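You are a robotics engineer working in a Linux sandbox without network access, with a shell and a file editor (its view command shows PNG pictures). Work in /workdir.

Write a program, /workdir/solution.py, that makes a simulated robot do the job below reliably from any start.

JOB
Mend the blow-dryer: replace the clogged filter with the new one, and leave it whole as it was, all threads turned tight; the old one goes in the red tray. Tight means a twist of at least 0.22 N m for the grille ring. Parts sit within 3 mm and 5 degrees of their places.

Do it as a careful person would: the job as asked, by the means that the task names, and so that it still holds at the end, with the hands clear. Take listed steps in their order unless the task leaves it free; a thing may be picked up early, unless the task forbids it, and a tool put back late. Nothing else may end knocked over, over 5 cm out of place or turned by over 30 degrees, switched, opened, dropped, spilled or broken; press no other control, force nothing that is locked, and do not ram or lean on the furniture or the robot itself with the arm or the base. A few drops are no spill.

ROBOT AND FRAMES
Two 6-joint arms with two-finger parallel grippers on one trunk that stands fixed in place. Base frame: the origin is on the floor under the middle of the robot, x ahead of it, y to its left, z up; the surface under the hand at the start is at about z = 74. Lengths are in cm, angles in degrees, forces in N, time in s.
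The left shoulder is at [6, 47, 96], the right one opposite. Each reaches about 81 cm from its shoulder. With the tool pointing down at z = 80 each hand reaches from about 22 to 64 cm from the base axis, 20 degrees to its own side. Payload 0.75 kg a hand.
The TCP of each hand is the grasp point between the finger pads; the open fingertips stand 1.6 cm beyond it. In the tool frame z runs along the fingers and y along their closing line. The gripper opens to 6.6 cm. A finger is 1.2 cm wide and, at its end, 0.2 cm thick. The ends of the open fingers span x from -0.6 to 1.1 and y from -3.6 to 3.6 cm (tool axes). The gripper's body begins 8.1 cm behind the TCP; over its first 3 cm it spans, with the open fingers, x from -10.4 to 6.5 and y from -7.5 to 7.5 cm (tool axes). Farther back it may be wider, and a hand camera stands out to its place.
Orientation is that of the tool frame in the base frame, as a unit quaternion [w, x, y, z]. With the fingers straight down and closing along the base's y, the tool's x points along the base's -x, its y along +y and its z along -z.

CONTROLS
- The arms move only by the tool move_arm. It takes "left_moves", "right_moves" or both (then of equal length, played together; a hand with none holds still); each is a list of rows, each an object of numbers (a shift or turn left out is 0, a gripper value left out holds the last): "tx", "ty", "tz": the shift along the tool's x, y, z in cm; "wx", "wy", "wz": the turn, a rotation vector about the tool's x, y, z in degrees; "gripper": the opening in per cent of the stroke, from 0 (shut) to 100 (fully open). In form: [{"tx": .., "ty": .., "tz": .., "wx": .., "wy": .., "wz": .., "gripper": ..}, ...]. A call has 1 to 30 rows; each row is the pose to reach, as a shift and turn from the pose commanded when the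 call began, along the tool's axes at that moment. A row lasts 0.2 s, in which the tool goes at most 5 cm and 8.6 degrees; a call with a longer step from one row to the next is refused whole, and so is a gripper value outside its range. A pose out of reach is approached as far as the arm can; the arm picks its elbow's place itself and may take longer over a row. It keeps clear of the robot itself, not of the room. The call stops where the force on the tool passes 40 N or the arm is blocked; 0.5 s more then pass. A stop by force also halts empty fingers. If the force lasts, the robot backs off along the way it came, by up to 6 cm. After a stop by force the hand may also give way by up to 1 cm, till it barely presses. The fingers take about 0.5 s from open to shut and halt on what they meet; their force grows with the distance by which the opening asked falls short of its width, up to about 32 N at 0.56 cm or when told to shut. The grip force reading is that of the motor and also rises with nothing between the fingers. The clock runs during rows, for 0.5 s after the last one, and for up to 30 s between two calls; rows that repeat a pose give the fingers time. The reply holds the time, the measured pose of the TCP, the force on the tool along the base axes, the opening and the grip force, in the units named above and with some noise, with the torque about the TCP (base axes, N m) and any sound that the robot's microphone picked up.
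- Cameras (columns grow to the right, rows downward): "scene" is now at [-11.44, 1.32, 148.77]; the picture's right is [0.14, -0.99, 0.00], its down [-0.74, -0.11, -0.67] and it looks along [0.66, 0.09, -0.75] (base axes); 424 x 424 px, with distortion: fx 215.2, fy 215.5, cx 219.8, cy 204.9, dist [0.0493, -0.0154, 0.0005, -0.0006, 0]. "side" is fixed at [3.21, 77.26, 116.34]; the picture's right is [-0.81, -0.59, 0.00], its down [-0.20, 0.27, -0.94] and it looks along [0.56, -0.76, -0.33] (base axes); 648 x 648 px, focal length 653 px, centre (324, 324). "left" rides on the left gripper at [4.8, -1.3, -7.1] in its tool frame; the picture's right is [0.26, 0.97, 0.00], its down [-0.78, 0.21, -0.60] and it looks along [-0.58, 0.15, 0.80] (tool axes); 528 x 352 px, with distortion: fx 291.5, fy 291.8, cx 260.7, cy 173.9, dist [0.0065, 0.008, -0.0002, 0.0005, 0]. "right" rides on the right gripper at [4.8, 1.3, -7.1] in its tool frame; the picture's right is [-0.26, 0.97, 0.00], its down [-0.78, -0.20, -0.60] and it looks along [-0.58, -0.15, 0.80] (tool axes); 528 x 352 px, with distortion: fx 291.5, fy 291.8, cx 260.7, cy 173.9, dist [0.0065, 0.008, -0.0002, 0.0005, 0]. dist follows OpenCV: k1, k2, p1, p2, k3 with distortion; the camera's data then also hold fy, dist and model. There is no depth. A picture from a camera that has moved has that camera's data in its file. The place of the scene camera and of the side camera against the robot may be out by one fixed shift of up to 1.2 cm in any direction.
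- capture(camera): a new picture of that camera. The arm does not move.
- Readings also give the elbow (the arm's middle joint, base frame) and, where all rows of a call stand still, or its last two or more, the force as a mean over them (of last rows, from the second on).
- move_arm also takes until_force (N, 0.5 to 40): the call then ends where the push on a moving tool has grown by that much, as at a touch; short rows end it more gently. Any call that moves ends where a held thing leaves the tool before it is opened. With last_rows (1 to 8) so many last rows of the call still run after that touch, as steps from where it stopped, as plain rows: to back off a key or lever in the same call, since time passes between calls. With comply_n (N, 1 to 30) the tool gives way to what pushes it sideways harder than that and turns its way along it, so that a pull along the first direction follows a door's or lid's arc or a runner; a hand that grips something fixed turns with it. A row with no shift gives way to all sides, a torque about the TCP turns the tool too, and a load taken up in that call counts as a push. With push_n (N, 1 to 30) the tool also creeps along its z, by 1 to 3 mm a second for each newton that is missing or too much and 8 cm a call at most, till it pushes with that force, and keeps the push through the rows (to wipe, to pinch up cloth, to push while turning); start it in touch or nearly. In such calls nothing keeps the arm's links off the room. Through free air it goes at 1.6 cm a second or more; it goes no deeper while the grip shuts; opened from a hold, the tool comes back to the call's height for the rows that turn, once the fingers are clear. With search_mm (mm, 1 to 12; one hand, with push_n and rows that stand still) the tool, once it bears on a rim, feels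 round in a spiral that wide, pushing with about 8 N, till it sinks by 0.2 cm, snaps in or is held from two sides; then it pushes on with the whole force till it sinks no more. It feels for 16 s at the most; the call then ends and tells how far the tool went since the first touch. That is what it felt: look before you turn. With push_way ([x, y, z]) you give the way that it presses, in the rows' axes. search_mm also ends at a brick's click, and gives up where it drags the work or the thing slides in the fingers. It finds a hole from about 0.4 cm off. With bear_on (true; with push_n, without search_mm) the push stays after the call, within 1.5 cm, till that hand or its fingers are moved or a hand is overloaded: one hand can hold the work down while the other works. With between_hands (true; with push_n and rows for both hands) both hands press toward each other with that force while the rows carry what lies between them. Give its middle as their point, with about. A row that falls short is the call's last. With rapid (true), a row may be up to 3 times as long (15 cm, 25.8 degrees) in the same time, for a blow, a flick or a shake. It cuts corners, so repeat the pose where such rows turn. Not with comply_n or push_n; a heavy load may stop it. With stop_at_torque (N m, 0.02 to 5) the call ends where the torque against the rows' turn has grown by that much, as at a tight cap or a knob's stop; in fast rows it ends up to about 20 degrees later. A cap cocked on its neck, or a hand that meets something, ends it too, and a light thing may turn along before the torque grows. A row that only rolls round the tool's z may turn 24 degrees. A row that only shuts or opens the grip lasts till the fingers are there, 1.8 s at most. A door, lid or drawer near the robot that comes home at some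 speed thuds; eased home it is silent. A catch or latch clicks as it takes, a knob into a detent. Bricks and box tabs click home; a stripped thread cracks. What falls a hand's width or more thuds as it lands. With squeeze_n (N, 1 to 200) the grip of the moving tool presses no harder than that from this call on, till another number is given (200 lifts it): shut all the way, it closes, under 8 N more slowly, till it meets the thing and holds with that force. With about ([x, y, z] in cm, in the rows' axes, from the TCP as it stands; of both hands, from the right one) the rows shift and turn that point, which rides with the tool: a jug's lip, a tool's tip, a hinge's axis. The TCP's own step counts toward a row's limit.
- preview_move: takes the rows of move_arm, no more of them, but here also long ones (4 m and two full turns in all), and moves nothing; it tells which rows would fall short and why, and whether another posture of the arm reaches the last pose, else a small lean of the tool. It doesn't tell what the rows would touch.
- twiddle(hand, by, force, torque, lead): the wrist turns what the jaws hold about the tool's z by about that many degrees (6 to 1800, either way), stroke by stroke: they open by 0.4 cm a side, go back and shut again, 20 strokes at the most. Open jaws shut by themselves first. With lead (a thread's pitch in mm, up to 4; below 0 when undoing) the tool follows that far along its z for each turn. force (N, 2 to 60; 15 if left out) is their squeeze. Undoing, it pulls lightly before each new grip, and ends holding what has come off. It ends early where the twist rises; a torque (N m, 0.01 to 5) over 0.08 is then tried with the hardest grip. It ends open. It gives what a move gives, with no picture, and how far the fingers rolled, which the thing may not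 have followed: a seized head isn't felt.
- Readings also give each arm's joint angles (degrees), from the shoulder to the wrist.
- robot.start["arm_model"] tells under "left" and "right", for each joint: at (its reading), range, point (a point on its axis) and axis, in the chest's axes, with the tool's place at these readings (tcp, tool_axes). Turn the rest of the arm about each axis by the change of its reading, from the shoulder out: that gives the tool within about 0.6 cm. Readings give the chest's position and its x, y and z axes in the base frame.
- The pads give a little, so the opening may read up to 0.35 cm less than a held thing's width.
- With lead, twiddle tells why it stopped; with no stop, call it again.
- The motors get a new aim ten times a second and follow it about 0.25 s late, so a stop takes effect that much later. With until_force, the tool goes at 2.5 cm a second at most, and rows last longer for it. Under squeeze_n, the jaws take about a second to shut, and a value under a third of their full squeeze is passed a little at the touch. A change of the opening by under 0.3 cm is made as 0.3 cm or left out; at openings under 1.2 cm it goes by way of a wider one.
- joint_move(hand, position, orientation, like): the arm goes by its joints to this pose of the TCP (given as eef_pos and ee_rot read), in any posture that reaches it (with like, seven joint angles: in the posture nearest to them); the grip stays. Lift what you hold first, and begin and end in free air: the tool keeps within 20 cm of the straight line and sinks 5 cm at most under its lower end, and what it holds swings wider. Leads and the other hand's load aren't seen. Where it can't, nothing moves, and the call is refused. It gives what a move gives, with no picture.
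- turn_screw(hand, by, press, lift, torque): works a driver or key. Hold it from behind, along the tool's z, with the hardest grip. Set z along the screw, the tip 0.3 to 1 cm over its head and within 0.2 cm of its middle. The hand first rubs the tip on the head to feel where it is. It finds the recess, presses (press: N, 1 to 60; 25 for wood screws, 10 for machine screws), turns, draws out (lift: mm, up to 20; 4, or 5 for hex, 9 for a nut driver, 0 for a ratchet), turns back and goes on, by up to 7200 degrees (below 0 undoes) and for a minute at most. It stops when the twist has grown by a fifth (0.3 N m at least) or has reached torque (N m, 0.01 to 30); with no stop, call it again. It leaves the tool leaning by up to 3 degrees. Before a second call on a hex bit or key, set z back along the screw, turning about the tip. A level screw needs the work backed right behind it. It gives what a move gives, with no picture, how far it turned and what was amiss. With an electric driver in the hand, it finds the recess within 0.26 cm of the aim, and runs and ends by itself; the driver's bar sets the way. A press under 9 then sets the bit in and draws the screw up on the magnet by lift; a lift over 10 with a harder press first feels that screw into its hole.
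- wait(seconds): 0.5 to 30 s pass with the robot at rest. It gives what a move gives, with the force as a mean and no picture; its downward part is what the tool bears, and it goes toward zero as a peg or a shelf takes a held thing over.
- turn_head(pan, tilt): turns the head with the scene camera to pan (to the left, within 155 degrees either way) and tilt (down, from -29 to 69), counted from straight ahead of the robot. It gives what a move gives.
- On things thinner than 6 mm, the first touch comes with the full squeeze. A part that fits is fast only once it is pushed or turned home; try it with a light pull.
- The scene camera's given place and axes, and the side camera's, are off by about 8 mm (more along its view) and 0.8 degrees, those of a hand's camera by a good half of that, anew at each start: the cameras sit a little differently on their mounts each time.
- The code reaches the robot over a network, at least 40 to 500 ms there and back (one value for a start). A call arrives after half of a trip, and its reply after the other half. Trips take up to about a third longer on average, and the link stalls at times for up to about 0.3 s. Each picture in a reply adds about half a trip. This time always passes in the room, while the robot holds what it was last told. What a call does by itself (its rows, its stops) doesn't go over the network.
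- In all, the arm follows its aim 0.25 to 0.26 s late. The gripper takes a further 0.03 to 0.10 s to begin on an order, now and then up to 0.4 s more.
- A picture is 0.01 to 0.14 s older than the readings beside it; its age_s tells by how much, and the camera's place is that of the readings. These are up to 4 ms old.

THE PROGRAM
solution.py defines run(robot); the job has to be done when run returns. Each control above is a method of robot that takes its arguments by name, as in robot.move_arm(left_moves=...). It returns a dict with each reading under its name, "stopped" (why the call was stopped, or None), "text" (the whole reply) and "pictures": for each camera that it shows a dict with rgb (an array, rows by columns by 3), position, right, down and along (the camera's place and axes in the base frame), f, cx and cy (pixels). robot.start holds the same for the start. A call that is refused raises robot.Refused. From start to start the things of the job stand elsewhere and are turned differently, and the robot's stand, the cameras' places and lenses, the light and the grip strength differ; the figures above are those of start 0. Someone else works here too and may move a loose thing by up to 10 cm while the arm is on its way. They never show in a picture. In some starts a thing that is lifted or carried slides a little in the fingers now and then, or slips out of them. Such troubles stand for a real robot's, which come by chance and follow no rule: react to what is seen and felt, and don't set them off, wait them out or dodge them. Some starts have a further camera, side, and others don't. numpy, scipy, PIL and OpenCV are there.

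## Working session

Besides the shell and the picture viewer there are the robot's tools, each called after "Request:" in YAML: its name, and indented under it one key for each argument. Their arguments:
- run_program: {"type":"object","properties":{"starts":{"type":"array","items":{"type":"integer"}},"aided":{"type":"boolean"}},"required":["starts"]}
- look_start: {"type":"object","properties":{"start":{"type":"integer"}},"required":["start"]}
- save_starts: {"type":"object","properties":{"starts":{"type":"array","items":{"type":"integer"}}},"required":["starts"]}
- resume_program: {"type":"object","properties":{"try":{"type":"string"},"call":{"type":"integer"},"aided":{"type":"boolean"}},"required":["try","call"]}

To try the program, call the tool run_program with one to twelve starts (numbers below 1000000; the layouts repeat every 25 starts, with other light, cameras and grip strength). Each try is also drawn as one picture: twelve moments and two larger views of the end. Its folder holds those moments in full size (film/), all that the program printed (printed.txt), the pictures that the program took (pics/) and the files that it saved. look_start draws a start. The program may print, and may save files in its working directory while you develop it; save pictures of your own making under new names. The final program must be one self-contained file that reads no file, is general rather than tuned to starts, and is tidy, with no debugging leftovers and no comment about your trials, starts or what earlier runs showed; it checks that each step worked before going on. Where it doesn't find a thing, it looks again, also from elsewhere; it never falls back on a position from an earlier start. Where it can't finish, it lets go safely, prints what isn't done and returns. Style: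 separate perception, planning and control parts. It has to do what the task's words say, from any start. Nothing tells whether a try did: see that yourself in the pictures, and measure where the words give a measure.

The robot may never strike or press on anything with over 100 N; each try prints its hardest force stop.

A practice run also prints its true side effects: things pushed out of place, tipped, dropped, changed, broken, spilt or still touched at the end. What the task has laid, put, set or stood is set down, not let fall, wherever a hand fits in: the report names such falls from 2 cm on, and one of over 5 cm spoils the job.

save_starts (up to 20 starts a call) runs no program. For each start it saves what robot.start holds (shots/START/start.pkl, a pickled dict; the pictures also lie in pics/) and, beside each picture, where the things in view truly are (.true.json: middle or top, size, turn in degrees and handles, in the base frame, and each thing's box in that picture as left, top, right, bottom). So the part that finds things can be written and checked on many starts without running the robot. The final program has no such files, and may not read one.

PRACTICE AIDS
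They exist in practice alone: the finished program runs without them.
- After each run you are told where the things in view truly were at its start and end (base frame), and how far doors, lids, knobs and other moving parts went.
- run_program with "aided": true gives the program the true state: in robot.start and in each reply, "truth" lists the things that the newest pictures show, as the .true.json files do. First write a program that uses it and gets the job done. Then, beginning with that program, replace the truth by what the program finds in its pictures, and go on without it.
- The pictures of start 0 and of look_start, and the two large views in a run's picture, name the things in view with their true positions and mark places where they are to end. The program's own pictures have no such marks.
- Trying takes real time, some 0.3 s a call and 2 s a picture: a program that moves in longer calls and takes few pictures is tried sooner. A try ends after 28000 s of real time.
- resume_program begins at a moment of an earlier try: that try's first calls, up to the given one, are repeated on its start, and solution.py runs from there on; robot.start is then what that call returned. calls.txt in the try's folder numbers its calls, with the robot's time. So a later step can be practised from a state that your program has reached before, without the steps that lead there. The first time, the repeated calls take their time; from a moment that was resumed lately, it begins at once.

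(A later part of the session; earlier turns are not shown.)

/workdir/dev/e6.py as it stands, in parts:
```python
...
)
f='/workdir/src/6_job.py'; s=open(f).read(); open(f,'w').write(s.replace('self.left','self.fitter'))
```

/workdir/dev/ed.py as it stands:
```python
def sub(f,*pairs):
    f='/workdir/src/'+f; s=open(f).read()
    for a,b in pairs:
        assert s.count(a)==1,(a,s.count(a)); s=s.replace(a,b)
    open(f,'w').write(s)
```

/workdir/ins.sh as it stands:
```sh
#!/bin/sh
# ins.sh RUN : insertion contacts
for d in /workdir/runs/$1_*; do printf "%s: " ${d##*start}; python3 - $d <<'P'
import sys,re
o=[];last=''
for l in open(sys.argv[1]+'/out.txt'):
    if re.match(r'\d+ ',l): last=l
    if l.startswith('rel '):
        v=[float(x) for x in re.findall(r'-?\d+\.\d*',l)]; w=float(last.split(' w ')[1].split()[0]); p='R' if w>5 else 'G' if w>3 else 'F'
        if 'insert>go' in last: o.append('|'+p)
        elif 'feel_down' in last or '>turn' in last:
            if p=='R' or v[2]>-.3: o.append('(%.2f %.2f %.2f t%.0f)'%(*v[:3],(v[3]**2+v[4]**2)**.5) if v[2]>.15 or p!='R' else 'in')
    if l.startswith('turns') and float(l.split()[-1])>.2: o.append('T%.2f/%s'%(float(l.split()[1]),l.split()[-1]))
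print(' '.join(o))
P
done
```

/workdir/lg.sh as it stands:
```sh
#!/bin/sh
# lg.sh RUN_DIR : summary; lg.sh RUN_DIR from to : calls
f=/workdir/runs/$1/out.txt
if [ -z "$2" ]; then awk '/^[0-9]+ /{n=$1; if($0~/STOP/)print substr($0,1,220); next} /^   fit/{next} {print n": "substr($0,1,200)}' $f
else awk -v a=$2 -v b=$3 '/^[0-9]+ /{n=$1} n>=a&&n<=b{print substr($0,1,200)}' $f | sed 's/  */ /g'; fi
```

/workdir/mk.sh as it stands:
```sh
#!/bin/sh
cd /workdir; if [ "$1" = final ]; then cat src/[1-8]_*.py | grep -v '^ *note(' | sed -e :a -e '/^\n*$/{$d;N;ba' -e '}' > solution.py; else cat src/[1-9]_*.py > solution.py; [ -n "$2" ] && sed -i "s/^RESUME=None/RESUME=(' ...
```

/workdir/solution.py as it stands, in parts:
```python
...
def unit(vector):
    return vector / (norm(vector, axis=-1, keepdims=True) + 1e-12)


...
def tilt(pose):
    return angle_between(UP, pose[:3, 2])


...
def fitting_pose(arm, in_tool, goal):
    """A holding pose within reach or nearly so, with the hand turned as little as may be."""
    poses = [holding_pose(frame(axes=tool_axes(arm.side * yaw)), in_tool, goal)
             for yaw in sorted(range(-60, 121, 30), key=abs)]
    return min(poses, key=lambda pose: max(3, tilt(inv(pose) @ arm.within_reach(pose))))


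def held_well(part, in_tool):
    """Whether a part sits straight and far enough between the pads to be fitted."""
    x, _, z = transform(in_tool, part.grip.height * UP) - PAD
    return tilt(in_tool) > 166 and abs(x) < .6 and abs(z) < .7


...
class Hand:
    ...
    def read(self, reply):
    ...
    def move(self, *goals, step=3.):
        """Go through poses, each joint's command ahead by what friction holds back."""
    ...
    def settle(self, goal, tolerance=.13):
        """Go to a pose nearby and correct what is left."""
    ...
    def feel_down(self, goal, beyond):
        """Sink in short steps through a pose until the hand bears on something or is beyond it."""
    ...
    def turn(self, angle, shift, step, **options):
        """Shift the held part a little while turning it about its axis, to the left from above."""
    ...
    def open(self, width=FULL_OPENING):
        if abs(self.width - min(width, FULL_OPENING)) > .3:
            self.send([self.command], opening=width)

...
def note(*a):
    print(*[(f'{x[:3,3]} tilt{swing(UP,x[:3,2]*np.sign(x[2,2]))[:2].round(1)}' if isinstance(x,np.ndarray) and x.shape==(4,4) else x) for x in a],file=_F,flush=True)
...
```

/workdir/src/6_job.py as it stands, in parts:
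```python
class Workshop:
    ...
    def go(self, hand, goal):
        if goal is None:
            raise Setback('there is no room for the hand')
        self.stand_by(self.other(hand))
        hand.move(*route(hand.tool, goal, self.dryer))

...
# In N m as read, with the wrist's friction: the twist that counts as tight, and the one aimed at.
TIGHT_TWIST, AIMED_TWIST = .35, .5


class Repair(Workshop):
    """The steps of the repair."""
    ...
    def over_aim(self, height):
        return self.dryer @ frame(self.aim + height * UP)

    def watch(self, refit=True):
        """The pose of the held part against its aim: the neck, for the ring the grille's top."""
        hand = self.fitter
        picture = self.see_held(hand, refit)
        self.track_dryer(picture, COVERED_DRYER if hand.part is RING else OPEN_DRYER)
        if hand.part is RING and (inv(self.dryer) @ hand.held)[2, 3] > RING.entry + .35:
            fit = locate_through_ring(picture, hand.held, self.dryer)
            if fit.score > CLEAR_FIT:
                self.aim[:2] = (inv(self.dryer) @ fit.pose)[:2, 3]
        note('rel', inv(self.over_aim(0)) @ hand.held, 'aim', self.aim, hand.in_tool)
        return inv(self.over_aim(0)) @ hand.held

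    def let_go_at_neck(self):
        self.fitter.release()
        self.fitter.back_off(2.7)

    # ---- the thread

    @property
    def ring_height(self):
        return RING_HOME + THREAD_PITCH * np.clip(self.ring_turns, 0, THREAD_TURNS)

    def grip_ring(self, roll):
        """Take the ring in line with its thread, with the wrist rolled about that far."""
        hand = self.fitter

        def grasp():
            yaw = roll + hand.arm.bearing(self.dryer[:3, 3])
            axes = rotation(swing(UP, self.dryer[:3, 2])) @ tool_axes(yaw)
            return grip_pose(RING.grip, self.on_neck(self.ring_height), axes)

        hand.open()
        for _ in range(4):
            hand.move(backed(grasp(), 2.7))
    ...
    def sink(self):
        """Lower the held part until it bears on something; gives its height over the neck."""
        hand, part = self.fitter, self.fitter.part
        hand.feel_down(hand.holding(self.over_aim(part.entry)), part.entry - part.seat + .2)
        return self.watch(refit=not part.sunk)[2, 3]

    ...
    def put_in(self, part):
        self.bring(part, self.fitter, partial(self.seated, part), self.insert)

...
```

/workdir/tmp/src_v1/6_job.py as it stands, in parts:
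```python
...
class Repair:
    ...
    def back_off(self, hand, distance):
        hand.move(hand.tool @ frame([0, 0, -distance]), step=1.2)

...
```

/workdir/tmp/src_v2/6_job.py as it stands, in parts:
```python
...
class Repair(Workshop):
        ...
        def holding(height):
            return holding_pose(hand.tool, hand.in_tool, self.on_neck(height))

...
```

```bash
cd /workdir && ./lg.sh 024_start309 165 330 | grep -B4 -E "^rel \[[^]]* -?0\.(0|1)[0-9]* *\] tilt" | grep -E "^rel|trim" | awk '/^rel/{print p; print substr($0,1,50); next}{p=$0}' | sed 's/feel_down>trim 1//' | cut -c1-150 | head -44
```

```text
180 260  [53.69 14.31 91.86] q6 3.7 w 3.77 Fz 10.1 Tz -0.01 ne[53.4, 14.8, 88.7]y-76t2 bl[53.4, 14.8, 89.9]y-108t3 
rel [-0.03 0.12 -0.09] tilt[ 2.1 -0. ] aim [0. 0. 
186 265  [53.73 14.21 91.94] q6 3.3 w 3.77 Fz 10.5 Tz -0.03 ne[53.4, 14.8, 88.7]y-76t2 bl[53.5, 14.6, 90.0]y-108t1 
rel [ 0. -0.04 -0.05] tilt[-1.1 0.5] aim [0. 0. 0.
192 270  [53.82 14.15 91.86] q6 3.6 w 3.77 Fz 13.3 Tz -0.04 ne[53.5, 14.8, 88.7]y-76t2 bl[53.5, 14.6, 89.9]y-108t1 
rel [ 0.07 -0.07 -0.11] tilt[-1.8 -2.2] aim [0. 0.
200 277  [53.62 14.17 91.84] q6 3.6 w 3.77 Fz 5.4 Tz -0.01 ne[53.3, 14.8, 88.7]y-76t2 bl[53.4, 14.6, 89.9]y-109t2 
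rel [ 0.07 -0.08 -0.11] tilt[-1.7 -1.9] aim [0. 0.
214 292  [53.37 14.65 92.4 ] q6 153.7 w 3.77 Fz 13.9 Tz 0.02 ne[53.4, 14.8, 88.7]y-76t2 bl[53.4, 14.7, 89.9]y40t6 
rel [ 0.04 0.06 -0.12] tilt[4.5 0.3] aim [0. 0. 0.
222 299  [53.29 14.86 92.49] q6 152.1 w 3.77 Fz 7.4 Tz 0.0 ne[53.5, 14.8, 88.7]y-76t2 bl[53.4, 14.8, 89.9]y39t4 
rel [-0.03 0.07 -0.05] tilt[2.3 1.6] aim [0. 0. 0.
228 304  [53.16 14.98 92.54] q6 151.3 w 3.77 Fz 5.7 Tz 0.0 ne[53.4, 14.8, 88.7]y-76t2 bl[53.3, 14.9, 90.0]y39t6 
rel [-0.13 0.22 0.01] tilt[3.9 2.3] aim [0. 0. 0.]
234 309  [53.14 15.01 92.59] q6 149.6 w 3.77 Fz 5.9 Tz 0.0 ne[53.4, 14.8, 88.7]y-76t2 bl[53.3, 14.8, 90.0]y39t2 
rel [-0.06 0.02 0.05] tilt[0.3 0.6] aim [0. 0. 0.]
234 309  [53.14 15.01 92.59] q6 149.6 w 3.77 Fz 5.9 Tz 0.0 ne[53.4, 14.8, 88.7]y-76t2 bl[53.3, 14.8, 90.0]y39t2 
rel [0.06 0.03 0.5 ] tilt[-0.3 -0.4] aim [0. 0. 0.
242 317  [53.4 15.15 92.57] q6 119.0 w 3.77 Fz 14.5 Tz -0.07 ne[53.4, 14.8, 88.7]y-76t2 bl[53.3, 14.9, 90.0]y10t3 
rel [-0.09 0.12 0.04] tilt[1.8 0.5] aim [0. 0. 0.]
249 323  [53.55 15.34 92.6 ] q6 117.8 w 3.77 Fz 6.4 Tz -0.01 ne[53.3, 14.8, 88.7]y-76t2 bl[53.4, 14.9, 90.0]y10t1 
rel [0.12 0.15 0.02] tilt[ 0.7 -0.1] aim [0. 0. 0.
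258 332  [53.54 15.2 92.59] q6 117.9 w 3.77 Fz 7.0 Tz -0.04 ne[53.3, 14.8, 88.7]y-76t2 bl[53.4, 14.8, 90.0]y10t2 
rel [0.13 0.02 0.02] tilt[0.9 0.2] aim [0. 0. 0.] 
267 339  [53.43 15.25 92.6 ] q6 117.4 w 3.77 Fz 6.8 Tz 0.01 ne[53.3, 14.8, 88.7]y-76t2 bl[53.3, 14.8, 90.0]y9t1 
rel [0.02 0.03 0.04] tilt[ 0.8 -0.3] aim [0. 0. 0.
267 339  [53.43 15.25 92.6 ] q6 117.4 w 3.77 Fz 6.8 Tz 0.01 ne[53.3, 14.8, 88.7]y-76t2 bl[53.3, 14.8, 90.0]y9t1 
rel [0.07 0.12 0.57] tilt[-0.8 -0.3] aim [0. 0. 0.
274 347  [53.67 15.16 92.6 ] q6 89.0 w 3.77 Fz 11.9 Tz -0.1 ne[53.4, 14.8, 88.7]y-76t2 bl[53.3, 14.9, 90.0]y-21t1 
rel [-0.05 0.09 0.02] tilt[-0.9 0.4] aim [0. 0. 0.
280 352  [53.78 14.9 92.51] q6 89.7 w 3.77 Fz 11.2 Tz -0.04 ne[53.3, 14.8, 88.7]y-76t2 bl[53.4, 14.7, 89.9]y-21t2 
rel [ 0.09 -0.05 -0.07] tilt[0.1 0.3] aim [0. 0. 0
283 355 settle>trim 2 [53.75 14.98 92.48] q6 90.3 w 3.77 Fz 13.2 Tz -0.08 ne[53.3, 14.8, 88.7]y-76t2 bl[53.3, 14.8, 89.9]y-20t3 
rel [-0.03 0.06 -0.06] tilt[1.2 1.1] aim [0. 0. 0.
283 355 settle>trim 2 [53.75 14.98 92.48] q6 90.3 w 3.77 Fz 13.2 Tz -0.08 ne[53.3, 14.8, 88.7]y-76t2 bl[53.3, 14.8, 89.9]y-20t3 
rel [-0.03 0.06 -0.05] tilt[1.3 1.1] aim [0. 0. 0.
293 363  [53.61 15.14 92.58] q6 89.1 w 3.77 Fz 5.5 Tz 0.0 ne[53.3, 14.8, 88.7]y-76t2 bl[53.2, 14.9, 90.0]y-21t2 
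rel [-0.06 0.14 0.02] tilt[0.3 0.6] aim [0. 0. 0.]
302 371  [53.49 14.97 92.59] q6 89.2 w 3.77 Fz 5.3 Tz -0.04 ne[53.3, 14.8, 88.7]y-76t2 bl[53.1, 14.7, 90.0]y-21t2 
rel [-0.16 -0.07 -0.01] tilt[0.2 0.7] aim [0. 0. 0
311 380  [53.66 15.19 92.52] q6 89.5 w 3.77 Fz 16.2 Tz -0.07 ne[53.3, 14.8, 88.7]y-76t2 bl[53.3, 15.0, 90.0]y-20t2 
rel [ 0.01 0.2 -0.01] tilt[0.5 1.1] aim [0. 0. 0.]
320 388  [53.58 15.04 92.48] q6 89.6 w 3.77 Fz 10.1 Tz -0.05 ne[53.2, 14.8, 88.7]y-76t2 bl[53.2, 14.8, 90.0]y-20t3 
rel [ 0.01 0.04 -0.06] tilt[0.7 0.6] aim [0. 0. 0.
```

```bash
cd /workdir && sed -n '/def sink/,/def put_in(/p' src/6_job.py
```

```text
    def sink(self):
        """Lower the held part until it bears on something; gives its height over the neck."""
        hand, part = self.fitter, self.fitter.part
        hand.feel_down(hand.holding(self.over_aim(part.entry)), part.entry - part.seat + .2)
        return self.watch(refit=not part.sunk)[2, 3]

    def insert(self):
        """Put the held part into its seat: aim anew if it catches, straighten it if it jams."""
        hand, part = self.fitter, self.fitter.part
        self.aim, deep_enough = np.zeros(3), (part.entry + part.seat) / 2
        self.go(hand, fitting_pose(hand.arm, hand.in_tool, self.over_aim(part.entry + 2.2)))
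        self.watch()
        for _ in range(4):
            if not held_well(part, hand.in_tool):
                break
            hand.settle(hand.holding(self.over_aim(part.entry + .7)), tolerance=.1)
            self.watch()
            height = self.sink()
            if deep_enough <= height < part.entry - .12:
                hand.move(hand.holding(self.over_aim(height)))
                hand.turn(-22, np.zeros(3), step=6)
                height = self.sink()
            if height < deep_enough:
                self.let_go_at_neck()
                return
        hand.back_off(2)

    def put_in(self, part):
```

```bash
cd /workdir/dev && python - <<'E'
f='/workdir/src/6_job.py'; s=open(f).read()
a=s.index('    def sink(self):'); b=s.index('    def put_in(self')
s=s[:a]+'''    def twist_in(self):
        """Straighten a held part that sticks at the neck, and twist it toward the middle."""
        hand = self.fitter
        if tilt(self.offset) > 4:
            hand.move(hand.holding(self.over_aim(self.offset[2, 3])))
        miss = self.dryer[:3, :2] @ self.offset[:2, 3] * [1, 1, 0]
        hand.turn(-22, -min(norm(miss) + .07, .25) * unit(miss), step=6)

    def insert(self):
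        """Lower the held part into its seat, and let go once it is seen to be in."""
        hand, part = self.fitter, self.fitter.part
        self.aim = np.zeros(3)
        self.go(hand, fitting_pose(hand.arm, hand.in_tool, self.over_aim(part.entry + 2.2)))
        self.watch()
        for _ in range(5):
            if not held_well(part, hand.in_tool):
                break
            if self.offset[2, 3] < TWIST_HEIGHT:
                self.twist_in()
            else:
                hand.settle(hand.holding(self.over_aim(part.entry + .7)), tolerance=.1)
                self.watch()
            hand.feel_down(hand.holding(self.over_aim(part.entry)), part.entry - part.seat + .2)
            self.watch(refit=not part.sunk)
            if self.offset[2, 3] < (part.entry + part.seat) / 2:
                self.let_go_at_neck()
                return
        hand.back_off(2)

'''+s[b:]
open(f,'w').write(s)
from ed import sub
sub('6_job.py',
('''    def watch(self, refit=True):
        """The pose of the held part against its aim: the neck, for the ring the grille's top."""
''','''    @property
    def offset(self):
        """The pose of the held part against its aim."""
        return inv(self.over_aim(0)) @ self.fitter.held

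    def watch(self, refit=True):
        """Measure the held part and its aim anew: the neck, or for the ring the grille's top."""
'''),
('''        note('rel', inv(self.over_aim(0)) @ hand.held, 'aim', self.aim, hand.in_tool)
        return inv(self.over_aim(0)) @ hand.held
''','''        note('rel', self.offset, 'aim', self.aim, hand.in_tool)
'''),
('''TIGHT_TWIST, AIMED_TWIST = .35, .5
''','''TIGHT_TWIST, AIMED_TWIST = .35, .5
# A part is twisted in only this near the neck; higher up, the ring would cock on the grille's top.
TWIST_HEIGHT = .58
'''))
E
cd /workdir; ./mk.sh final; awk 'length>100{print FNR": "$0}' solution.py; ./mk.sh
```

```text
1608 solution.py
1669 solution.py
```

Request:
run_program:
  starts: [309,319,406,411,434,444,402,413,420,423]
  aided: true

```text
start 309: the program ran to its end; ended at 464 s after 316 calls; force stops 0; side effects: none; picture: runs/025_start309/film.png
truly, at the start (base frame, cm): new filter middle [58.7, 27.0, 75.2], turned -107.0 degrees; black grille middle [53.1, 15.0, 89.1], turned -90.0 degrees; grille ring middle [53.1, 15.0, 88.4], turned -90.0 degrees; scrap top [55.1, -13.0, 74.4], turned -90.0 degrees; wood-handled spoon middle [40.1, 11.0, 74.4], turned -82.0 degrees; cream dryer housing middle [53.1, 9.4, 81.7], turned -90.0 degrees; red tray middle [55.1, -13.0, 75.3], turned -90.0 degrees
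truly, at the end (base frame, cm): new filter middle [53.0, 14.8, 88.7], turned -105.0 degrees; black grille middle [53.0, 14.9, 89.4], turned -102.0 degrees; grille ring middle [53.0, 14.8, 88.7], turned 28.0 degrees; clogged filter middle [54.8, -13.2, 75.6], turned -174.0 degrees; scrap top [55.1, -13.0, 74.4], turned -90.0 degrees; cream dryer housing middle [53.1, 9.4, 81.8], turned -90.0 degrees; wood-handled spoon middle [40.1, 11.0, 74.4], turned -82.0 degrees; red tray middle [55.1, -13.0, 75.3], turned -90.0 degrees
Setback: the fingers missed the ring.
The dryer is mended, and the clogged filter lies in the tray.

start 319: the program ran to its end; ended at 435 s after 279 calls; force stops 0; side effects: none; picture: runs/025_start319/film.png
truly, at the start (base frame, cm): new filter middle [41.1, 20.1, 75.2], turned 22.0 degrees; black grille middle [53.1, 15.0, 89.1], turned -90.0 degrees; grille ring middle [53.1, 15.0, 88.4], turned -90.0 degrees; scrap top [55.1, -13.0, 74.4], turned -90.0 degrees; cream dryer housing middle [53.1, 9.4, 81.7], turned -90.0 degrees; wood-handled spoon middle [40.1, 11.0, 74.4], turned -82.0 degrees; red tray middle [55.1, -13.0, 75.3], turned -90.0 degrees; leaflet middle [74.0, 23.8, 87.3], turned -80.0 degrees
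truly, at the end (base frame, cm): new filter middle [53.5, 14.8, 88.7], turned 30.0 degrees; black grille middle [53.6, 14.7, 89.4], turned -162.0 degrees; grille ring middle [53.5, 14.7, 88.7], turned -55.0 degrees; clogged filter middle [55.6, -13.3, 75.6], turned -88.0 degrees; scrap top [55.3, -12.8, 74.4], turned -90.0 degrees; cream dryer housing middle [53.1, 9.3, 81.8], turned -91.0 degrees; wood-handled spoon middle [40.1, 11.0, 74.4], turned -82.0 degrees; red tray middle [55.3, -12.8, 75.3], turned -90.0 degrees
The dryer is mended, and the clogged filter lies in the tray.

start 406: the program ran to its end; ended at 388 s after 288 calls; force stops 0; side effects: none; picture: runs/025_start406/film.png
truly, at the start (base frame, cm): new filter middle [54.9, 31.7, 75.2], turned 99.0 degrees; black grille middle [53.1, 15.0, 89.1], turned -90.0 degrees; grille ring middle [53.1, 15.0, 88.4], turned -90.0 degrees; scrap top [55.1, -13.0, 74.4], turned -90.0 degrees; cream dryer housing middle [53.1, 9.4, 81.7], turned -90.0 degrees; wood-handled spoon middle [40.1, 11.0, 74.4], turned -82.0 degrees; red tray middle [55.1, -13.0, 75.3], turned -90.0 degrees
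truly, at the end (base frame, cm): new filter middle [53.2, 14.9, 88.7], turned 102.0 degrees; black grille middle [53.2, 14.9, 89.4], turned -91.0 degrees; grille ring middle [53.2, 14.9, 88.7], turned -77.0 degrees; clogged filter middle [56.4, -12.9, 75.6], turned -88.0 degrees; scrap top [55.1, -13.0, 74.4], turned -90.0 degrees; cream dryer housing middle [53.1, 9.4, 81.9], turned -90.0 degrees; wood-handled spoon middle [40.1, 11.0, 74.4], turned -82.0 degrees; red tray middle [55.1, -13.0, 75.3], turned -90.0 degrees
Setback: the fingers missed the ring.
Setback: the fingers missed the ring.
The dryer is mended, and the clogged filter lies in the tray.

start 411: the program ran to its end; ended at 368 s after 260 calls; force stops 0; side effects: none; picture: runs/025_start411/film.png
truly, at the start (base frame, cm): new filter middle [52.7, 35.5, 75.2], turned -11.0 degrees; black grille middle [53.1, 15.0, 89.1], turned -90.0 degrees; grille ring middle [53.1, 15.0, 88.4], turned -90.0 degrees; scrap top [55.1, -13.0, 74.4], turned -90.0 degrees; wood-handled spoon middle [40.1, 11.0, 74.4], turned -82.0 degrees; cream dryer housing middle [53.1, 9.4, 81.7], turned -90.0 degrees; red tray middle [55.1, -13.0, 75.3], turned -90.0 degrees
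truly, at the end (base frame, cm): new filter middle [53.4, 14.7, 88.7], turned -12.0 degrees; black grille middle [53.5, 14.7, 89.4], turned -92.0 degrees; grille ring middle [53.4, 14.7, 88.7], turned 25.0 degrees; clogged filter middle [54.7, -12.7, 75.6], turned -170.0 degrees; scrap top [55.1, -13.0, 74.4], turned -90.0 degrees; cream dryer housing middle [53.1, 9.3, 81.8], turned -91.0 degrees; wood-handled spoon middle [40.1, 11.0, 74.4], turned -82.0 degrees; red tray middle [55.1, -13.0, 75.3], turned -90.0 degrees
The dryer is mended, and the clogged filter lies in the tray.

start 434: the program ran to its end; ended at 494 s after 280 calls; force stops 0; side effects: none; picture: runs/025_start434/film.png
truly, at the start (base frame, cm): new filter middle [58.7, 27.0, 75.2], turned -107.0 degrees; black grille middle [53.1, 15.0, 89.1], turned -90.0 degrees; grille ring middle [53.1, 15.0, 88.4], turned -90.0 degrees; scrap top [55.1, -13.0, 74.4], turned -90.0 degrees; cream dryer housing middle [53.1, 9.4, 81.7], turned -90.0 degrees; wood-handled spoon middle [40.1, 11.0, 74.4], turned -82.0 degrees; red tray middle [55.1, -13.0, 75.3], turned -90.0 degrees
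truly, at the end (base frame, cm): new filter middle [53.2, 14.7, 88.7], turned -75.0 degrees; black grille middle [53.3, 14.7, 89.4], turned -109.0 degrees; grille ring middle [53.3, 14.7, 88.7], turned 133.0 degrees; clogged filter middle [55.0, -12.9, 75.6], turned -92.0 degrees; scrap top [55.4, -12.8, 74.4], turned -90.0 degrees; cream dryer housing middle [53.1, 9.3, 81.8], turned -90.0 degrees; wood-handled spoon middle [40.1, 11.0, 74.4], turned -82.0 degrees; red tray middle [55.4, -12.8, 75.3], turned -90.0 degrees
The dryer is mended, and the clogged filter lies in the tray.

start 444: the program ran to its end; ended at 444 s after 288 calls; force stops 0; side effects: none; picture: runs/025_start444/film.png
truly, at the start (base frame, cm): new filter middle [41.1, 20.1, 75.2], turned 22.0 degrees; black grille middle [53.1, 15.0, 89.1], turned -90.0 degrees; grille ring middle [53.1, 15.0, 88.4], turned -90.0 degrees; scrap top [55.1, -13.0, 74.4], turned -90.0 degrees; cream dryer housing middle [53.1, 9.4, 81.7], turned -90.0 degrees; wood-handled spoon middle [40.1, 11.0, 74.4], turned -82.0 degrees; red tray middle [55.1, -13.0, 75.3], turned -90.0 degrees
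truly, at the end (base frame, cm): new filter middle [53.1, 14.7, 88.7], turned -4.0 degrees; black grille middle [53.0, 14.7, 89.4], turned -77.0 degrees; grille ring middle [53.1, 14.7, 88.7], turned 161.0 degrees; clogged filter middle [55.0, -13.4, 75.6], turned -166.0 degrees; scrap top [55.1, -13.0, 74.4], turned -90.0 degrees; cream dryer housing middle [53.1, 9.3, 81.8], turned -90.0 degrees; wood-handled spoon middle [40.1, 11.0, 74.4], turned -82.0 degrees; red tray middle [55.1, -13.0, 75.3], turned -90.0 degrees
Setback: the grille was not where it had been seen.
The dryer is mended, and the clogged filter lies in the tray.

start 402: the program ran to its end; ended at 427 s after 288 calls; force stops 0; side effects: none; picture: runs/025_start402/film.png
truly, at the start (base frame, cm): new filter middle [31.8, 30.4, 75.2], turned 17.0 degrees; black grille middle [48.1, 10.0, 89.1], turned -90.0 degrees; grille ring middle [48.1, 10.0, 88.4], turned -90.0 degrees; scrap top [50.1, -18.0, 74.4], turned -90.0 degrees; cream dryer housing middle [48.1, 4.4, 81.7], turned -90.0 degrees; wood-handled spoon middle [35.1, 6.0, 74.4], turned -82.0 degrees; leaflet middle [70.9, 14.0, 87.3], turned -91.0 degrees; red tray middle [50.1, -18.0, 75.3], turned -90.0 degrees
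truly, at the end (base frame, cm): new filter middle [48.1, 9.7, 88.7], turned 25.0 degrees; black grille middle [48.1, 9.7, 89.4], turned -90.0 degrees; grille ring middle [48.1, 9.7, 88.7], turned 52.0 degrees; clogged filter middle [49.7, -19.0, 75.6], turned -92.0 degrees; scrap top [50.1, -18.0, 74.4], turned -90.0 degrees; red tray middle [50.1, -18.0, 75.3], turned -90.0 degrees; cream dryer housing middle [48.1, 4.3, 81.8], turned -90.0 degrees; wood-handled spoon middle [35.1, 6.0, 74.4], turned -82.0 degrees
The dryer is mended, and the clogged filter lies in the tray.

start 413: the program ran to its end; ended at 497 s after 306 calls; force stops 0; side effects: none; picture: runs/025_start413/film.png
truly, at the start (base frame, cm): new filter middle [26.5, 28.1, 75.2], turned 38.0 degrees; black grille middle [48.1, 20.0, 89.1], turned -90.0 degrees; grille ring middle [48.1, 20.0, 88.4], turned -90.0 degrees; scrap top [50.1, -8.0, 74.4], turned -90.0 degrees; cream dryer housing middle [48.1, 14.4, 81.7], turned -90.0 degrees; red tray middle [50.1, -8.0, 75.3], turned -90.0 degrees; wood-handled spoon middle [35.1, 16.0, 74.4], turned -82.0 degrees
truly, at the end (base frame, cm): new filter middle [48.4, 20.0, 88.7], turned 33.0 degrees; black grille middle [48.3, 19.9, 89.4], turned -92.0 degrees; grille ring middle [48.3, 19.9, 88.7], turned 30.0 degrees; clogged filter middle [49.1, -7.9, 75.6], turned -89.0 degrees; scrap top [50.1, -8.0, 74.4], turned -90.0 degrees; cream dryer housing middle [48.1, 14.4, 81.9], turned -91.0 degrees; wood-handled spoon middle [35.1, 16.0, 74.4], turned -82.0 degrees; leaflet middle [68.5, 26.5, 87.3], turned -89.0 degrees; red tray middle [50.1, -8.0, 75.3], turned -90.0 degrees
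The dryer is mended, and the clogged filter lies in the tray.

start 420: the program ran to its end; ended at 410 s after 328 calls; force stops 0; side effects: none; picture: runs/025_start420/film.png
truly, at the start (base frame, cm): new filter middle [34.7, 17.6, 75.2], turned -69.0 degrees; black grille middle [48.1, 15.0, 89.1], turned -90.0 degrees; grille ring middle [48.1, 15.0, 88.4], turned -90.0 degrees; scrap top [50.1, -13.0, 74.4], turned -90.0 degrees; cream dryer housing middle [48.1, 9.4, 81.7], turned -90.0 degrees; wood-handled spoon middle [35.1, 11.0, 74.4], turned -82.0 degrees; red tray middle [50.1, -13.0, 75.3], turned -90.0 degrees
truly, at the end (base frame, cm): new filter middle [48.6, 14.6, 88.7], turned -100.0 degrees; black grille middle [48.6, 14.6, 89.4], turned -92.0 degrees; grille ring middle [48.6, 14.7, 88.7], turned 28.0 degrees; clogged filter middle [50.0, -13.7, 75.6], turned -90.0 degrees; scrap top [50.1, -13.0, 74.4], turned -90.0 degrees; cream dryer housing middle [48.1, 9.3, 81.8], turned -92.0 degrees; wood-handled spoon middle [35.1, 11.0, 74.4], turned -82.0 degrees; red tray middle [50.1, -13.0, 75.3], turned -90.0 degrees
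The dryer is mended, and the clogged filter lies in the tray.

start 423: the program ran to its end; ended at 404 s after 274 calls; force stops 0; side effects: none; picture: runs/025_start423/film.png
truly, at the start (base frame, cm): new filter middle [53.2, 23.7, 75.2], turned 90.0 degrees; black grille middle [48.1, 10.0, 89.1], turned -90.0 degrees; grille ring middle [48.1, 10.0, 88.4], turned -90.0 degrees; scrap top [50.1, -18.0, 74.4], turned -90.0 degrees; cream dryer housing middle [48.1, 4.4, 81.7], turned -90.0 degrees; wood-handled spoon middle [35.1, 6.0, 74.4], turned -82.0 degrees; red tray middle [50.1, -18.0, 75.3], turned -90.0 degrees; leaflet middle [74.5, 10.1, 87.3], turned -105.0 degrees
truly, at the end (base frame, cm): new filter middle [48.2, 9.7, 88.7], turned 89.0 degrees; black grille middle [48.2, 9.7, 89.4], turned -92.0 degrees; grille ring middle [48.1, 9.7, 88.7], turned 27.0 degrees; clogged filter middle [49.6, -18.9, 75.6], turned -90.0 degrees; scrap top [50.1, -18.0, 74.4], turned -90.0 degrees; red tray middle [50.1, -18.0, 75.3], turned -90.0 degrees; cream dryer housing middle [48.1, 4.3, 81.8], turned -90.0 degrees; wood-handled spoon middle [35.1, 6.0, 74.4], turned -82.0 degrees
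Setback: the clogged filter was not where it had been seen.
The dryer is mended, and the clogged filter lies in the tray.
```

```bash
cd /workdir; ./ins.sh 025 | sed 's/0\././g'; for s in 309 406; do echo == $s; grep -B9 "SETBACK the fingers" runs/025_start$s/out.txt | grep -v "^   fit" | sed 's/  */ /g; s/ ne\[[^]]*\][^ ]*//; s/ cl\[[^]]*\][^ ]*//; s/ bl\[[^]]*\][^ ]*//' | cut -c1-140; done
```

```text
309: |F |G (.04 .06 -.15 t2) |R in T-.06/.59
319: |F |G |R in in T-.02/.58
402: |F |G |R in T-.02/.54
406: |F |G |R (.03 -.12 .86 t1) in T-.04/.58
411: |F |G |R in T-.08/.52
413: |F |G |R (-.02 .12 .86 t0) (-.11 .05 .70 t11) (-.04 .15 .81 t3) (-.22 .07 .67 t11) |R (.04 .11 .87 t0) in T-.02/.53
420: |F |G |R (-.08 .10 .97 t1) (.06 .11 .93 t0) (-.03 .11 .93 t1) (.06 -.02 .90 t1) (-.03 -.04 .24 t0) |R (-.07 .07 .99 t1) (.02 .01 .92 t1) (.03 -.02 .91 t1) (-.06 .11 .95 t1) in T-.06/.52
423: |F |G |R (.08 .03 .26 t2) in T-.01/.58
434: |F |G (.09 .02 -.28 t4) |R in T-.01/.56
444: |F |G |R (.15 .04 .79 t0) in T-.03/.59
== 309
259 385 tighten_stroke>grip_ring 30 [53.22 14.49 91.55] q6 86.4 w 6.59 Fz 1.0 Tz -0.03 gr[53.4, 14.7, 88.8]y140t2 
260 388 tighten_stroke>grip_ring 10 [53.29 14.88 91.94] q6 164.3 w 6.59 Fz -1.3 Tz -0.02 gr[53.4, 14.7, 88.8]y140t2 
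262 389 grip_ring>settle 1 [53.24 14.73 89.95] q6 164.7 w 6.59 Fz -1.9 Tz -0.04 gr[53.4, 14.7, 88.8]y140t2 
263 390 settle>trim 1 [53.41 14.56 91.88] q6 164.7 w 6.59 Fz 1.9 Tz -0.05 gr[53.4, 14.7, 88.8]y140t2 
264 391 grip_ring>settle 2 [53.27 14.62 90.52] q6 164.7 w 6.59 Fz -0.7 Tz -0.04 gr[53.4, 14.7, 88.8]y140t2 
265 392 settle>trim 1 [53.35 14.57 90.22] q6 164.7 w 6.59 Fz 1.2 Tz -0.01 gr[53.4, 14.7, 88.8]y140t2 
266 394 grip_ring>take 1 [53.48 14.48 91.14] q6 164.7 w 5.88 Fz -5.8 Tz 0.01 gr[53.5, 14.7, 89.7]y140t3 
267 395 take>release 3 [53.55 14.47 91.58] q6 164.7 w 6.59 Fz -1.6 Tz 0.0 gr[53.5, 15.4, 88.7]y140t3 
SETBACK the fingers missed the ring
== 406
24 43 unscrew_ring>grip_ring 30 [52.85 16.28 91.32] q6 -71.8 w 6.6 Fz 0.8 Tz 0.02 gr[53.1, 15.0, 88.9]y-148t0 
25 46 unscrew_ring>grip_ring 12 [52.71 15.69 92.16] q6 -165.9 w 6.6 Fz 1.4 Tz 0.02 gr[52.3, 15.0, 88.8]y124t4 
27 47 grip_ring>settle 1 [52.21 15.67 91.24] q6 -166.0 w 6.6 Fz 1.4 Tz 0.01 gr[52.3, 14.8, 88.8]y122t4 
28 48 settle>trim 1 [52.06 15.7 91.5 ] q6 -166.0 w 6.6 Fz 0.7 Tz -0.04 gr[52.3, 14.7, 88.8]y122t4 
29 48 settle>trim 1 [52.09 15.64 91.72] q6 -166.0 w 6.6 Fz -1.6 Tz 0.01 gr[52.3, 14.7, 88.8]y122t4 
30 49 grip_ring>settle 2 [52.24 15.51 91.15] q6 -166.1 w 6.57 Fz 7.5 Tz -0.1 gr[52.3, 14.7, 88.8]y124t4 
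31 51 grip_ring>take 1 [52.37 15.67 91.2 ] q6 -166.1 w 4.71 Fz 0.8 Tz 0.0 gr[52.3, 14.7, 88.8]y125t5 
32 52 take>release 3 [52.44 15.73 91.16] q6 -166.1 w 6.09 Fz 5.9 Tz 0.01 gr[52.3, 14.7, 88.8]y125t5 
SETBACK the fingers missed the ring
--
229 310 let_go_at_neck>back_off 4 [53.36 15.04 92.23] q6 -149.7 w 6.6 Fz -3.0 Tz 0.05 gr[53.5, 14.7, 88.8]y31t3 
230 316 tighten_stroke>grip_ring 30 [53.45 14.97 92.6 ] q6 86.4 w 6.6 Fz 1.8 Tz 0.0 gr[53.5, 14.7, 88.8]y31t3 
231 319 tighten_stroke>grip_ring 10 [53.34 15.44 93.03] q6 164.5 w 6.6 Fz 1.7 Tz -0.02 gr[53.5, 14.7, 88.8]y31t3 
233 320 grip_ring>settle 2 [53.55 15.52 91.46] q6 163.8 w 6.6 Fz 1.9 Tz 0.0 gr[53.5, 14.7, 88.8]y31t3 
234 321 grip_ring>settle 1 [53.44 15.61 89.85] q6 163.6 w 6.6 Fz -1.2 Tz 0.02 gr[53.5, 14.7, 88.8]y31t3 
235 322 settle>trim 1 [53.54 15.56 90.63] q6 163.6 w 6.6 Fz 0.7 Tz 0.01 gr[53.5, 14.7, 88.8]y31t3 
236 323 grip_ring>take 1 [53.38 15.42 91.07] q6 163.8 w 5.88 Fz -6.5 Tz 0.03 gr[53.5, 14.8, 89.0]y31t3 
237 324 take>release 3 [53.39 15.4 90.74] q6 163.7 w 6.6 Fz 0.9 Tz -0.07 gr[53.5, 14.7, 88.8]y31t3 
SETBACK the fingers missed the ring
```

```bash
cd /workdir && wc -l src/*.py && cat src/5_control.py
```

```text
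   82 src/1_geometry.py
  144 src/2_models.py
  388 src/3_perception.py
  253 src/4_planning.py
  234 src/5_control.py
  518 src/6_job.py
   50 src/9_dev.py
 1669 total
# ======================================================================================
# Control
# ======================================================================================

class Setback(Exception):
    """Something has not worked, and the step can be tried again."""


class Unfinished(Exception):
    """The job cannot go on."""


def capture(robot, camera):
    return Picture(robot.capture(camera=camera)['pictures'][camera])


class Hand:
    """One arm with its gripper and camera; it makes up for friction and for the tool's lean."""
    # Where each joint comes to rest against its command, after moving backward and forward.
    LAGS = np.array([[.2, 1.9, .1, .2, .45, .3], [-.1, -.45, -.55, -.2, -.2, -.3]])
    TOUCH = 5.5     # N as read

    def __init__(self, robot, side):
        self.robot, self.side = robot, side
        self.arm = Arm(robot.start, side)
        self.lags = self.LAGS.copy()
        self.lean = np.zeros(3)     # of the true tool against the one read, in the arm's plane
        self.lean_weight = 1.
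        self.part = None            # what it holds,
        self.band = None            # by which band,
        self.in_tool = None         # and that part's pose in the tool frame
        self.left_at = None         # where it last parted with something
        self.knocks = 0
        self.read(robot.start)
        self.command, self.anchored = self.joints, False
        picture = Picture(robot.start['pictures'][side])
        self.mount = self.given_mount = inv(self.tool) @ picture.pose
        self.calibrate(picture)

    def read(self, reply):
        def reading(name):
            return reply[f'{self.side}_{name}']

        axes = Rotation.from_quat(np.roll(reading('ee_rot'), -1)).as_matrix()
        joints = np.array(reading('joint angles'))[Arm.REAL_JOINTS]
        self.joints = self.arm.solve(frame(reading('eef_pos'), axes), joints)
        self.press, self.twist = reading('contact_force')[2], reading('wrist_torque')[2]
        self.width, self.squeeze = reading('gripper_width'), reading('grasp_force')

    def plane(self, pose):
        return rotation(self.arm.bearing(pose[:3, 3]) * UP)

    def leaned(self, pose, share):
        return frame(pose[:3, 3], rotation(share * self.plane(pose) @ self.lean) @ pose[:3, :3])

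    @property
    def tool(self):
        return self.leaned(self.arm.pose(self.joints), 1)

    @property
    def held(self):
        """The pose of the part in the fingers."""
        return self.tool @ self.in_tool

    @property
    def lag(self):
        """How far friction keeps each joint from its command."""
        return np.clip(self.joints - self.command, self.lags[1], self.lags[0])

    def holding(self, goal):
        """The tool's pose that brings the held part to a goal, in line as far as it reaches."""
        in_line = self.leaned(holding_pose(self.tool, self.in_tool, goal), -1)
        axes = self.leaned(self.arm.within_reach(in_line), 1)[:3, :3]
        return frame(goal[:3, 3] - axes @ self.in_tool[:3, 3], axes)

    def level(self, pose, weight):
        """Learn the tool's lean from a thing that stands upright; gives the thing's pose anew."""
        before = self.tool
        self.lean_weight += weight
        self.lean += self.plane(before).T @ swing(pose[:3, 2], UP) * weight / self.lean_weight
        return self.tool @ inv(before) @ pose

    def send(self, commands, **options):
        """Play joint commands as rows of the allowed length; tells whether the arm was stopped."""
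        steps, last = [], self.command
        for command in commands:
            change = inv(self.arm.pose(last)) @ self.arm.pose(command)
            turn = max(abs(command - last)[ROLL], norm(rotation_vector(change[:3, :3])))
            most = 23 if np.allclose(command[:ROLL], last[:ROLL]) else 8
            count = int(max(norm(change[:3, 3]) / 4.5, turn / most)) + 1
            steps.extend(np.linspace(last, command, count + 1)[1:])
            last = command
        return any(self.play(steps[k:k + 30], **options) for k in range(0, len(steps), 30))

    def play(self, steps, opening=None, **options):
        origin, rows = inv(self.arm.pose(self.command)), []
        for step in steps:
            change = origin @ self.arm.pose(step)
            values = np.r_[change[:3, 3], rotation_vector(change[:3, :3])].tolist()
            rows.append(dict(zip(('tx', 'ty', 'tz', 'wx', 'wy', 'wz'), values)))
        if opening is not None:
            rows[-1]['gripper'] = min(100., 100 * opening / FULL_OPENING)
        reply = self.robot.move_arm(**{f'{self.side}_moves': rows}, **options)
        self.read(reply)
        self.command = self.joints if reply['stopped'] else steps[-1]
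        stopped = bool(reply['stopped']) or 'out of reach' in reply['text']
        if stopped:
            self.command, self.anchored = self.joints - self.lag, False
        if self.part:
            self.check_grip()
        return stopped

    def check_grip(self):
        if self.squeeze < 5:
            self.read(self.robot.wait(seconds=1))
        if self.squeeze < 5 or self.width < self.band.width - .7:
            raise Setback(f'the {self.release().name} slipped out of the fingers')

    def move(self, *goals, step=3.):
        """Go through poses, each joint's command ahead by what friction holds back."""
        path = [self.joints]
        for goal in goals:
            path += self.arm.line(path[-1], self.leaned(goal, -1), step)
        if not self.arm.allows(path[1:]):
            raise Setback(f'the {self.side} arm cannot go that way')
        lag, run, commands = self.lag, np.zeros(6), []
        for last, joints in zip(path, path[1:]):
            run = np.where(run * (joints - last) > -1e-3, run, 0) + joints - last
            lag = np.where(abs(run) > .3, np.where(run > 0, self.lags[1], self.lags[0]), lag)
            commands.append(joints - lag)
        if self.send(commands + commands[-1:] * (len(commands) > 2)):
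            self.knocks += 1
            raise (Setback if self.knocks < 3 else Unfinished)(f'the {self.side} arm was stopped')
        if not self.anchored and len(commands) > 2:
            self.anchor()
        elif abs(self.press) < self.TOUCH:
            for joint in np.flatnonzero(abs(run) > .8):
                side = int(run[joint] > 0)
                error = (self.joints - self.command)[joint] - self.lags[side, joint]
                self.lags[side, joint] += .35 * np.clip(error, -.6, .6)
            self.lags[::-1].sort(axis=0)

    def anchor(self):
        """Give the command outright: rows count from it, and a stop leaves it in doubt."""
        pose = self.arm.pose(self.command)
        with suppress(self.robot.Refused):
            self.read(self.robot.joint_move(
                hand=self.side, position=pose[:3, 3].tolist(),
                orientation=np.roll(Rotation.from_matrix(pose[:3, :3]).as_quat(), 1).tolist(),
                like=np.insert(self.command, ELBOW, 0).tolist()))
            self.anchored = True
        note('anchor', self.anchored, self.joints - self.command)

    def trim(self, shift):
        """Make a small shift, with enough lead on the shoulder to overcome its friction."""
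        change = self.arm.small_shift(self.joints, shift)
        command = self.command + change
        if shift[2]:
            edges = (self.joints + change - self.lags)[:, SHOULDER]
            command[SHOULDER] = (max(command[SHOULDER], edges[1]) if change[SHOULDER] > 0
                                 else min(command[SHOULDER], edges[0]))
        self.send([command])

    def settle(self, goal, tolerance=.13):
        """Go to a pose nearby and correct what is left."""
        self.move(goal, step=1.2)
        for _ in range(4):
            miss = goal[:3, 3] - self.tool[:3, 3]
            miss[2] *= abs(miss[2]) > .3 and self.press < self.TOUCH
            if norm(miss) < tolerance:
                break
            self.trim(.8 * miss)

    def feel_down(self, goal, beyond):
        """Sink in short steps through a pose until the hand bears on something or is beyond it."""
        stalled = False
        for _ in range(20):
            miss = goal[:3, 3] - self.tool[:3, 3]
            if miss[2] > beyond or self.press > self.TOUCH + (-.5 if stalled else 2):
                break
            self.trim(np.r_[np.clip(.5 * miss[:2], -.15, .15), -.35])
            stalled = goal[2, 3] - self.tool[2, 3] < miss[2] + .15

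    def back_off(self, distance):
        self.move(backed(self.tool, distance), step=1.2)

    def turn(self, angle, shift, step, **options):
        """Shift the held part a little while turning it about its axis, to the left from above."""
        pivot, commands = self.in_tool[:3, 3] * [1, 0, 0], []
        for share in np.linspace(0, 1, int(abs(angle) / step) + 2)[1:]:
            roll = share * angle * np.eye(6)[ROLL]
            sway = transform(self.arm.pose(self.joints) - self.arm.pose(self.joints + roll), pivot)
            follow = self.arm.small_shift(self.joints, sway + share * shift)
            commands.append(self.command + roll + follow)
        return self.send(commands, **options)

    def open(self, width=FULL_OPENING):
        if abs(self.width - min(width, FULL_OPENING)) > .3:
            self.send([self.command], opening=width)

    def release(self):
        """Stop pushing and twisting, then let go; gives the part that was held."""
        part, self.part, self.left_at = self.part, None, self.held[:3, 3]
        self.play([self.joints - self.lags.mean(0)] * 3, opening=self.width + 1.4)
        return part

    def take(self, part, band, pose):
        """Shut the fingers on a band of a part that lies at pose."""
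        still = self.command.copy()
        still[SHOULDER] = (self.joints - self.lags.mean(0))[SHOULDER]
        self.send([still], opening=0.)
        self.part, self.band, self.in_tool = part, band, inv(self.tool) @ pose
        shallow = band is part.grip and transform(self.in_tool, band.height * UP)[2] > PAD[2] + .5
        if shallow or abs(self.width - band.width) > .5:
            raise Setback(f'the fingers missed the {self.release().name}')

    def look(self):
        picture = capture(self.robot, self.side)
        self.joints = self.arm.solve(picture.pose @ inv(self.given_mount), self.joints)
        if self.mount is self.given_mount and not self.part:
            self.calibrate(picture)
        picture.pose = self.tool @ self.mount
        for side, body in product((-1, 1), FINGER_BODIES):
            picture.hide((body + [0, self.width / 2, 0]) * [1, side, 1], self.tool, 5)
        return picture

    def calibrate(self, picture):
        """Learn how the camera sits on the hand, if the fingers show clearly."""
        fit = locate_fingers(picture, picture.pose @ inv(self.given_mount), self.width)
        note('calibrate', self.side, fit.score)
        if fit.score > .75:
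            self.mount = inv(fit.pose) @ picture.pose
```

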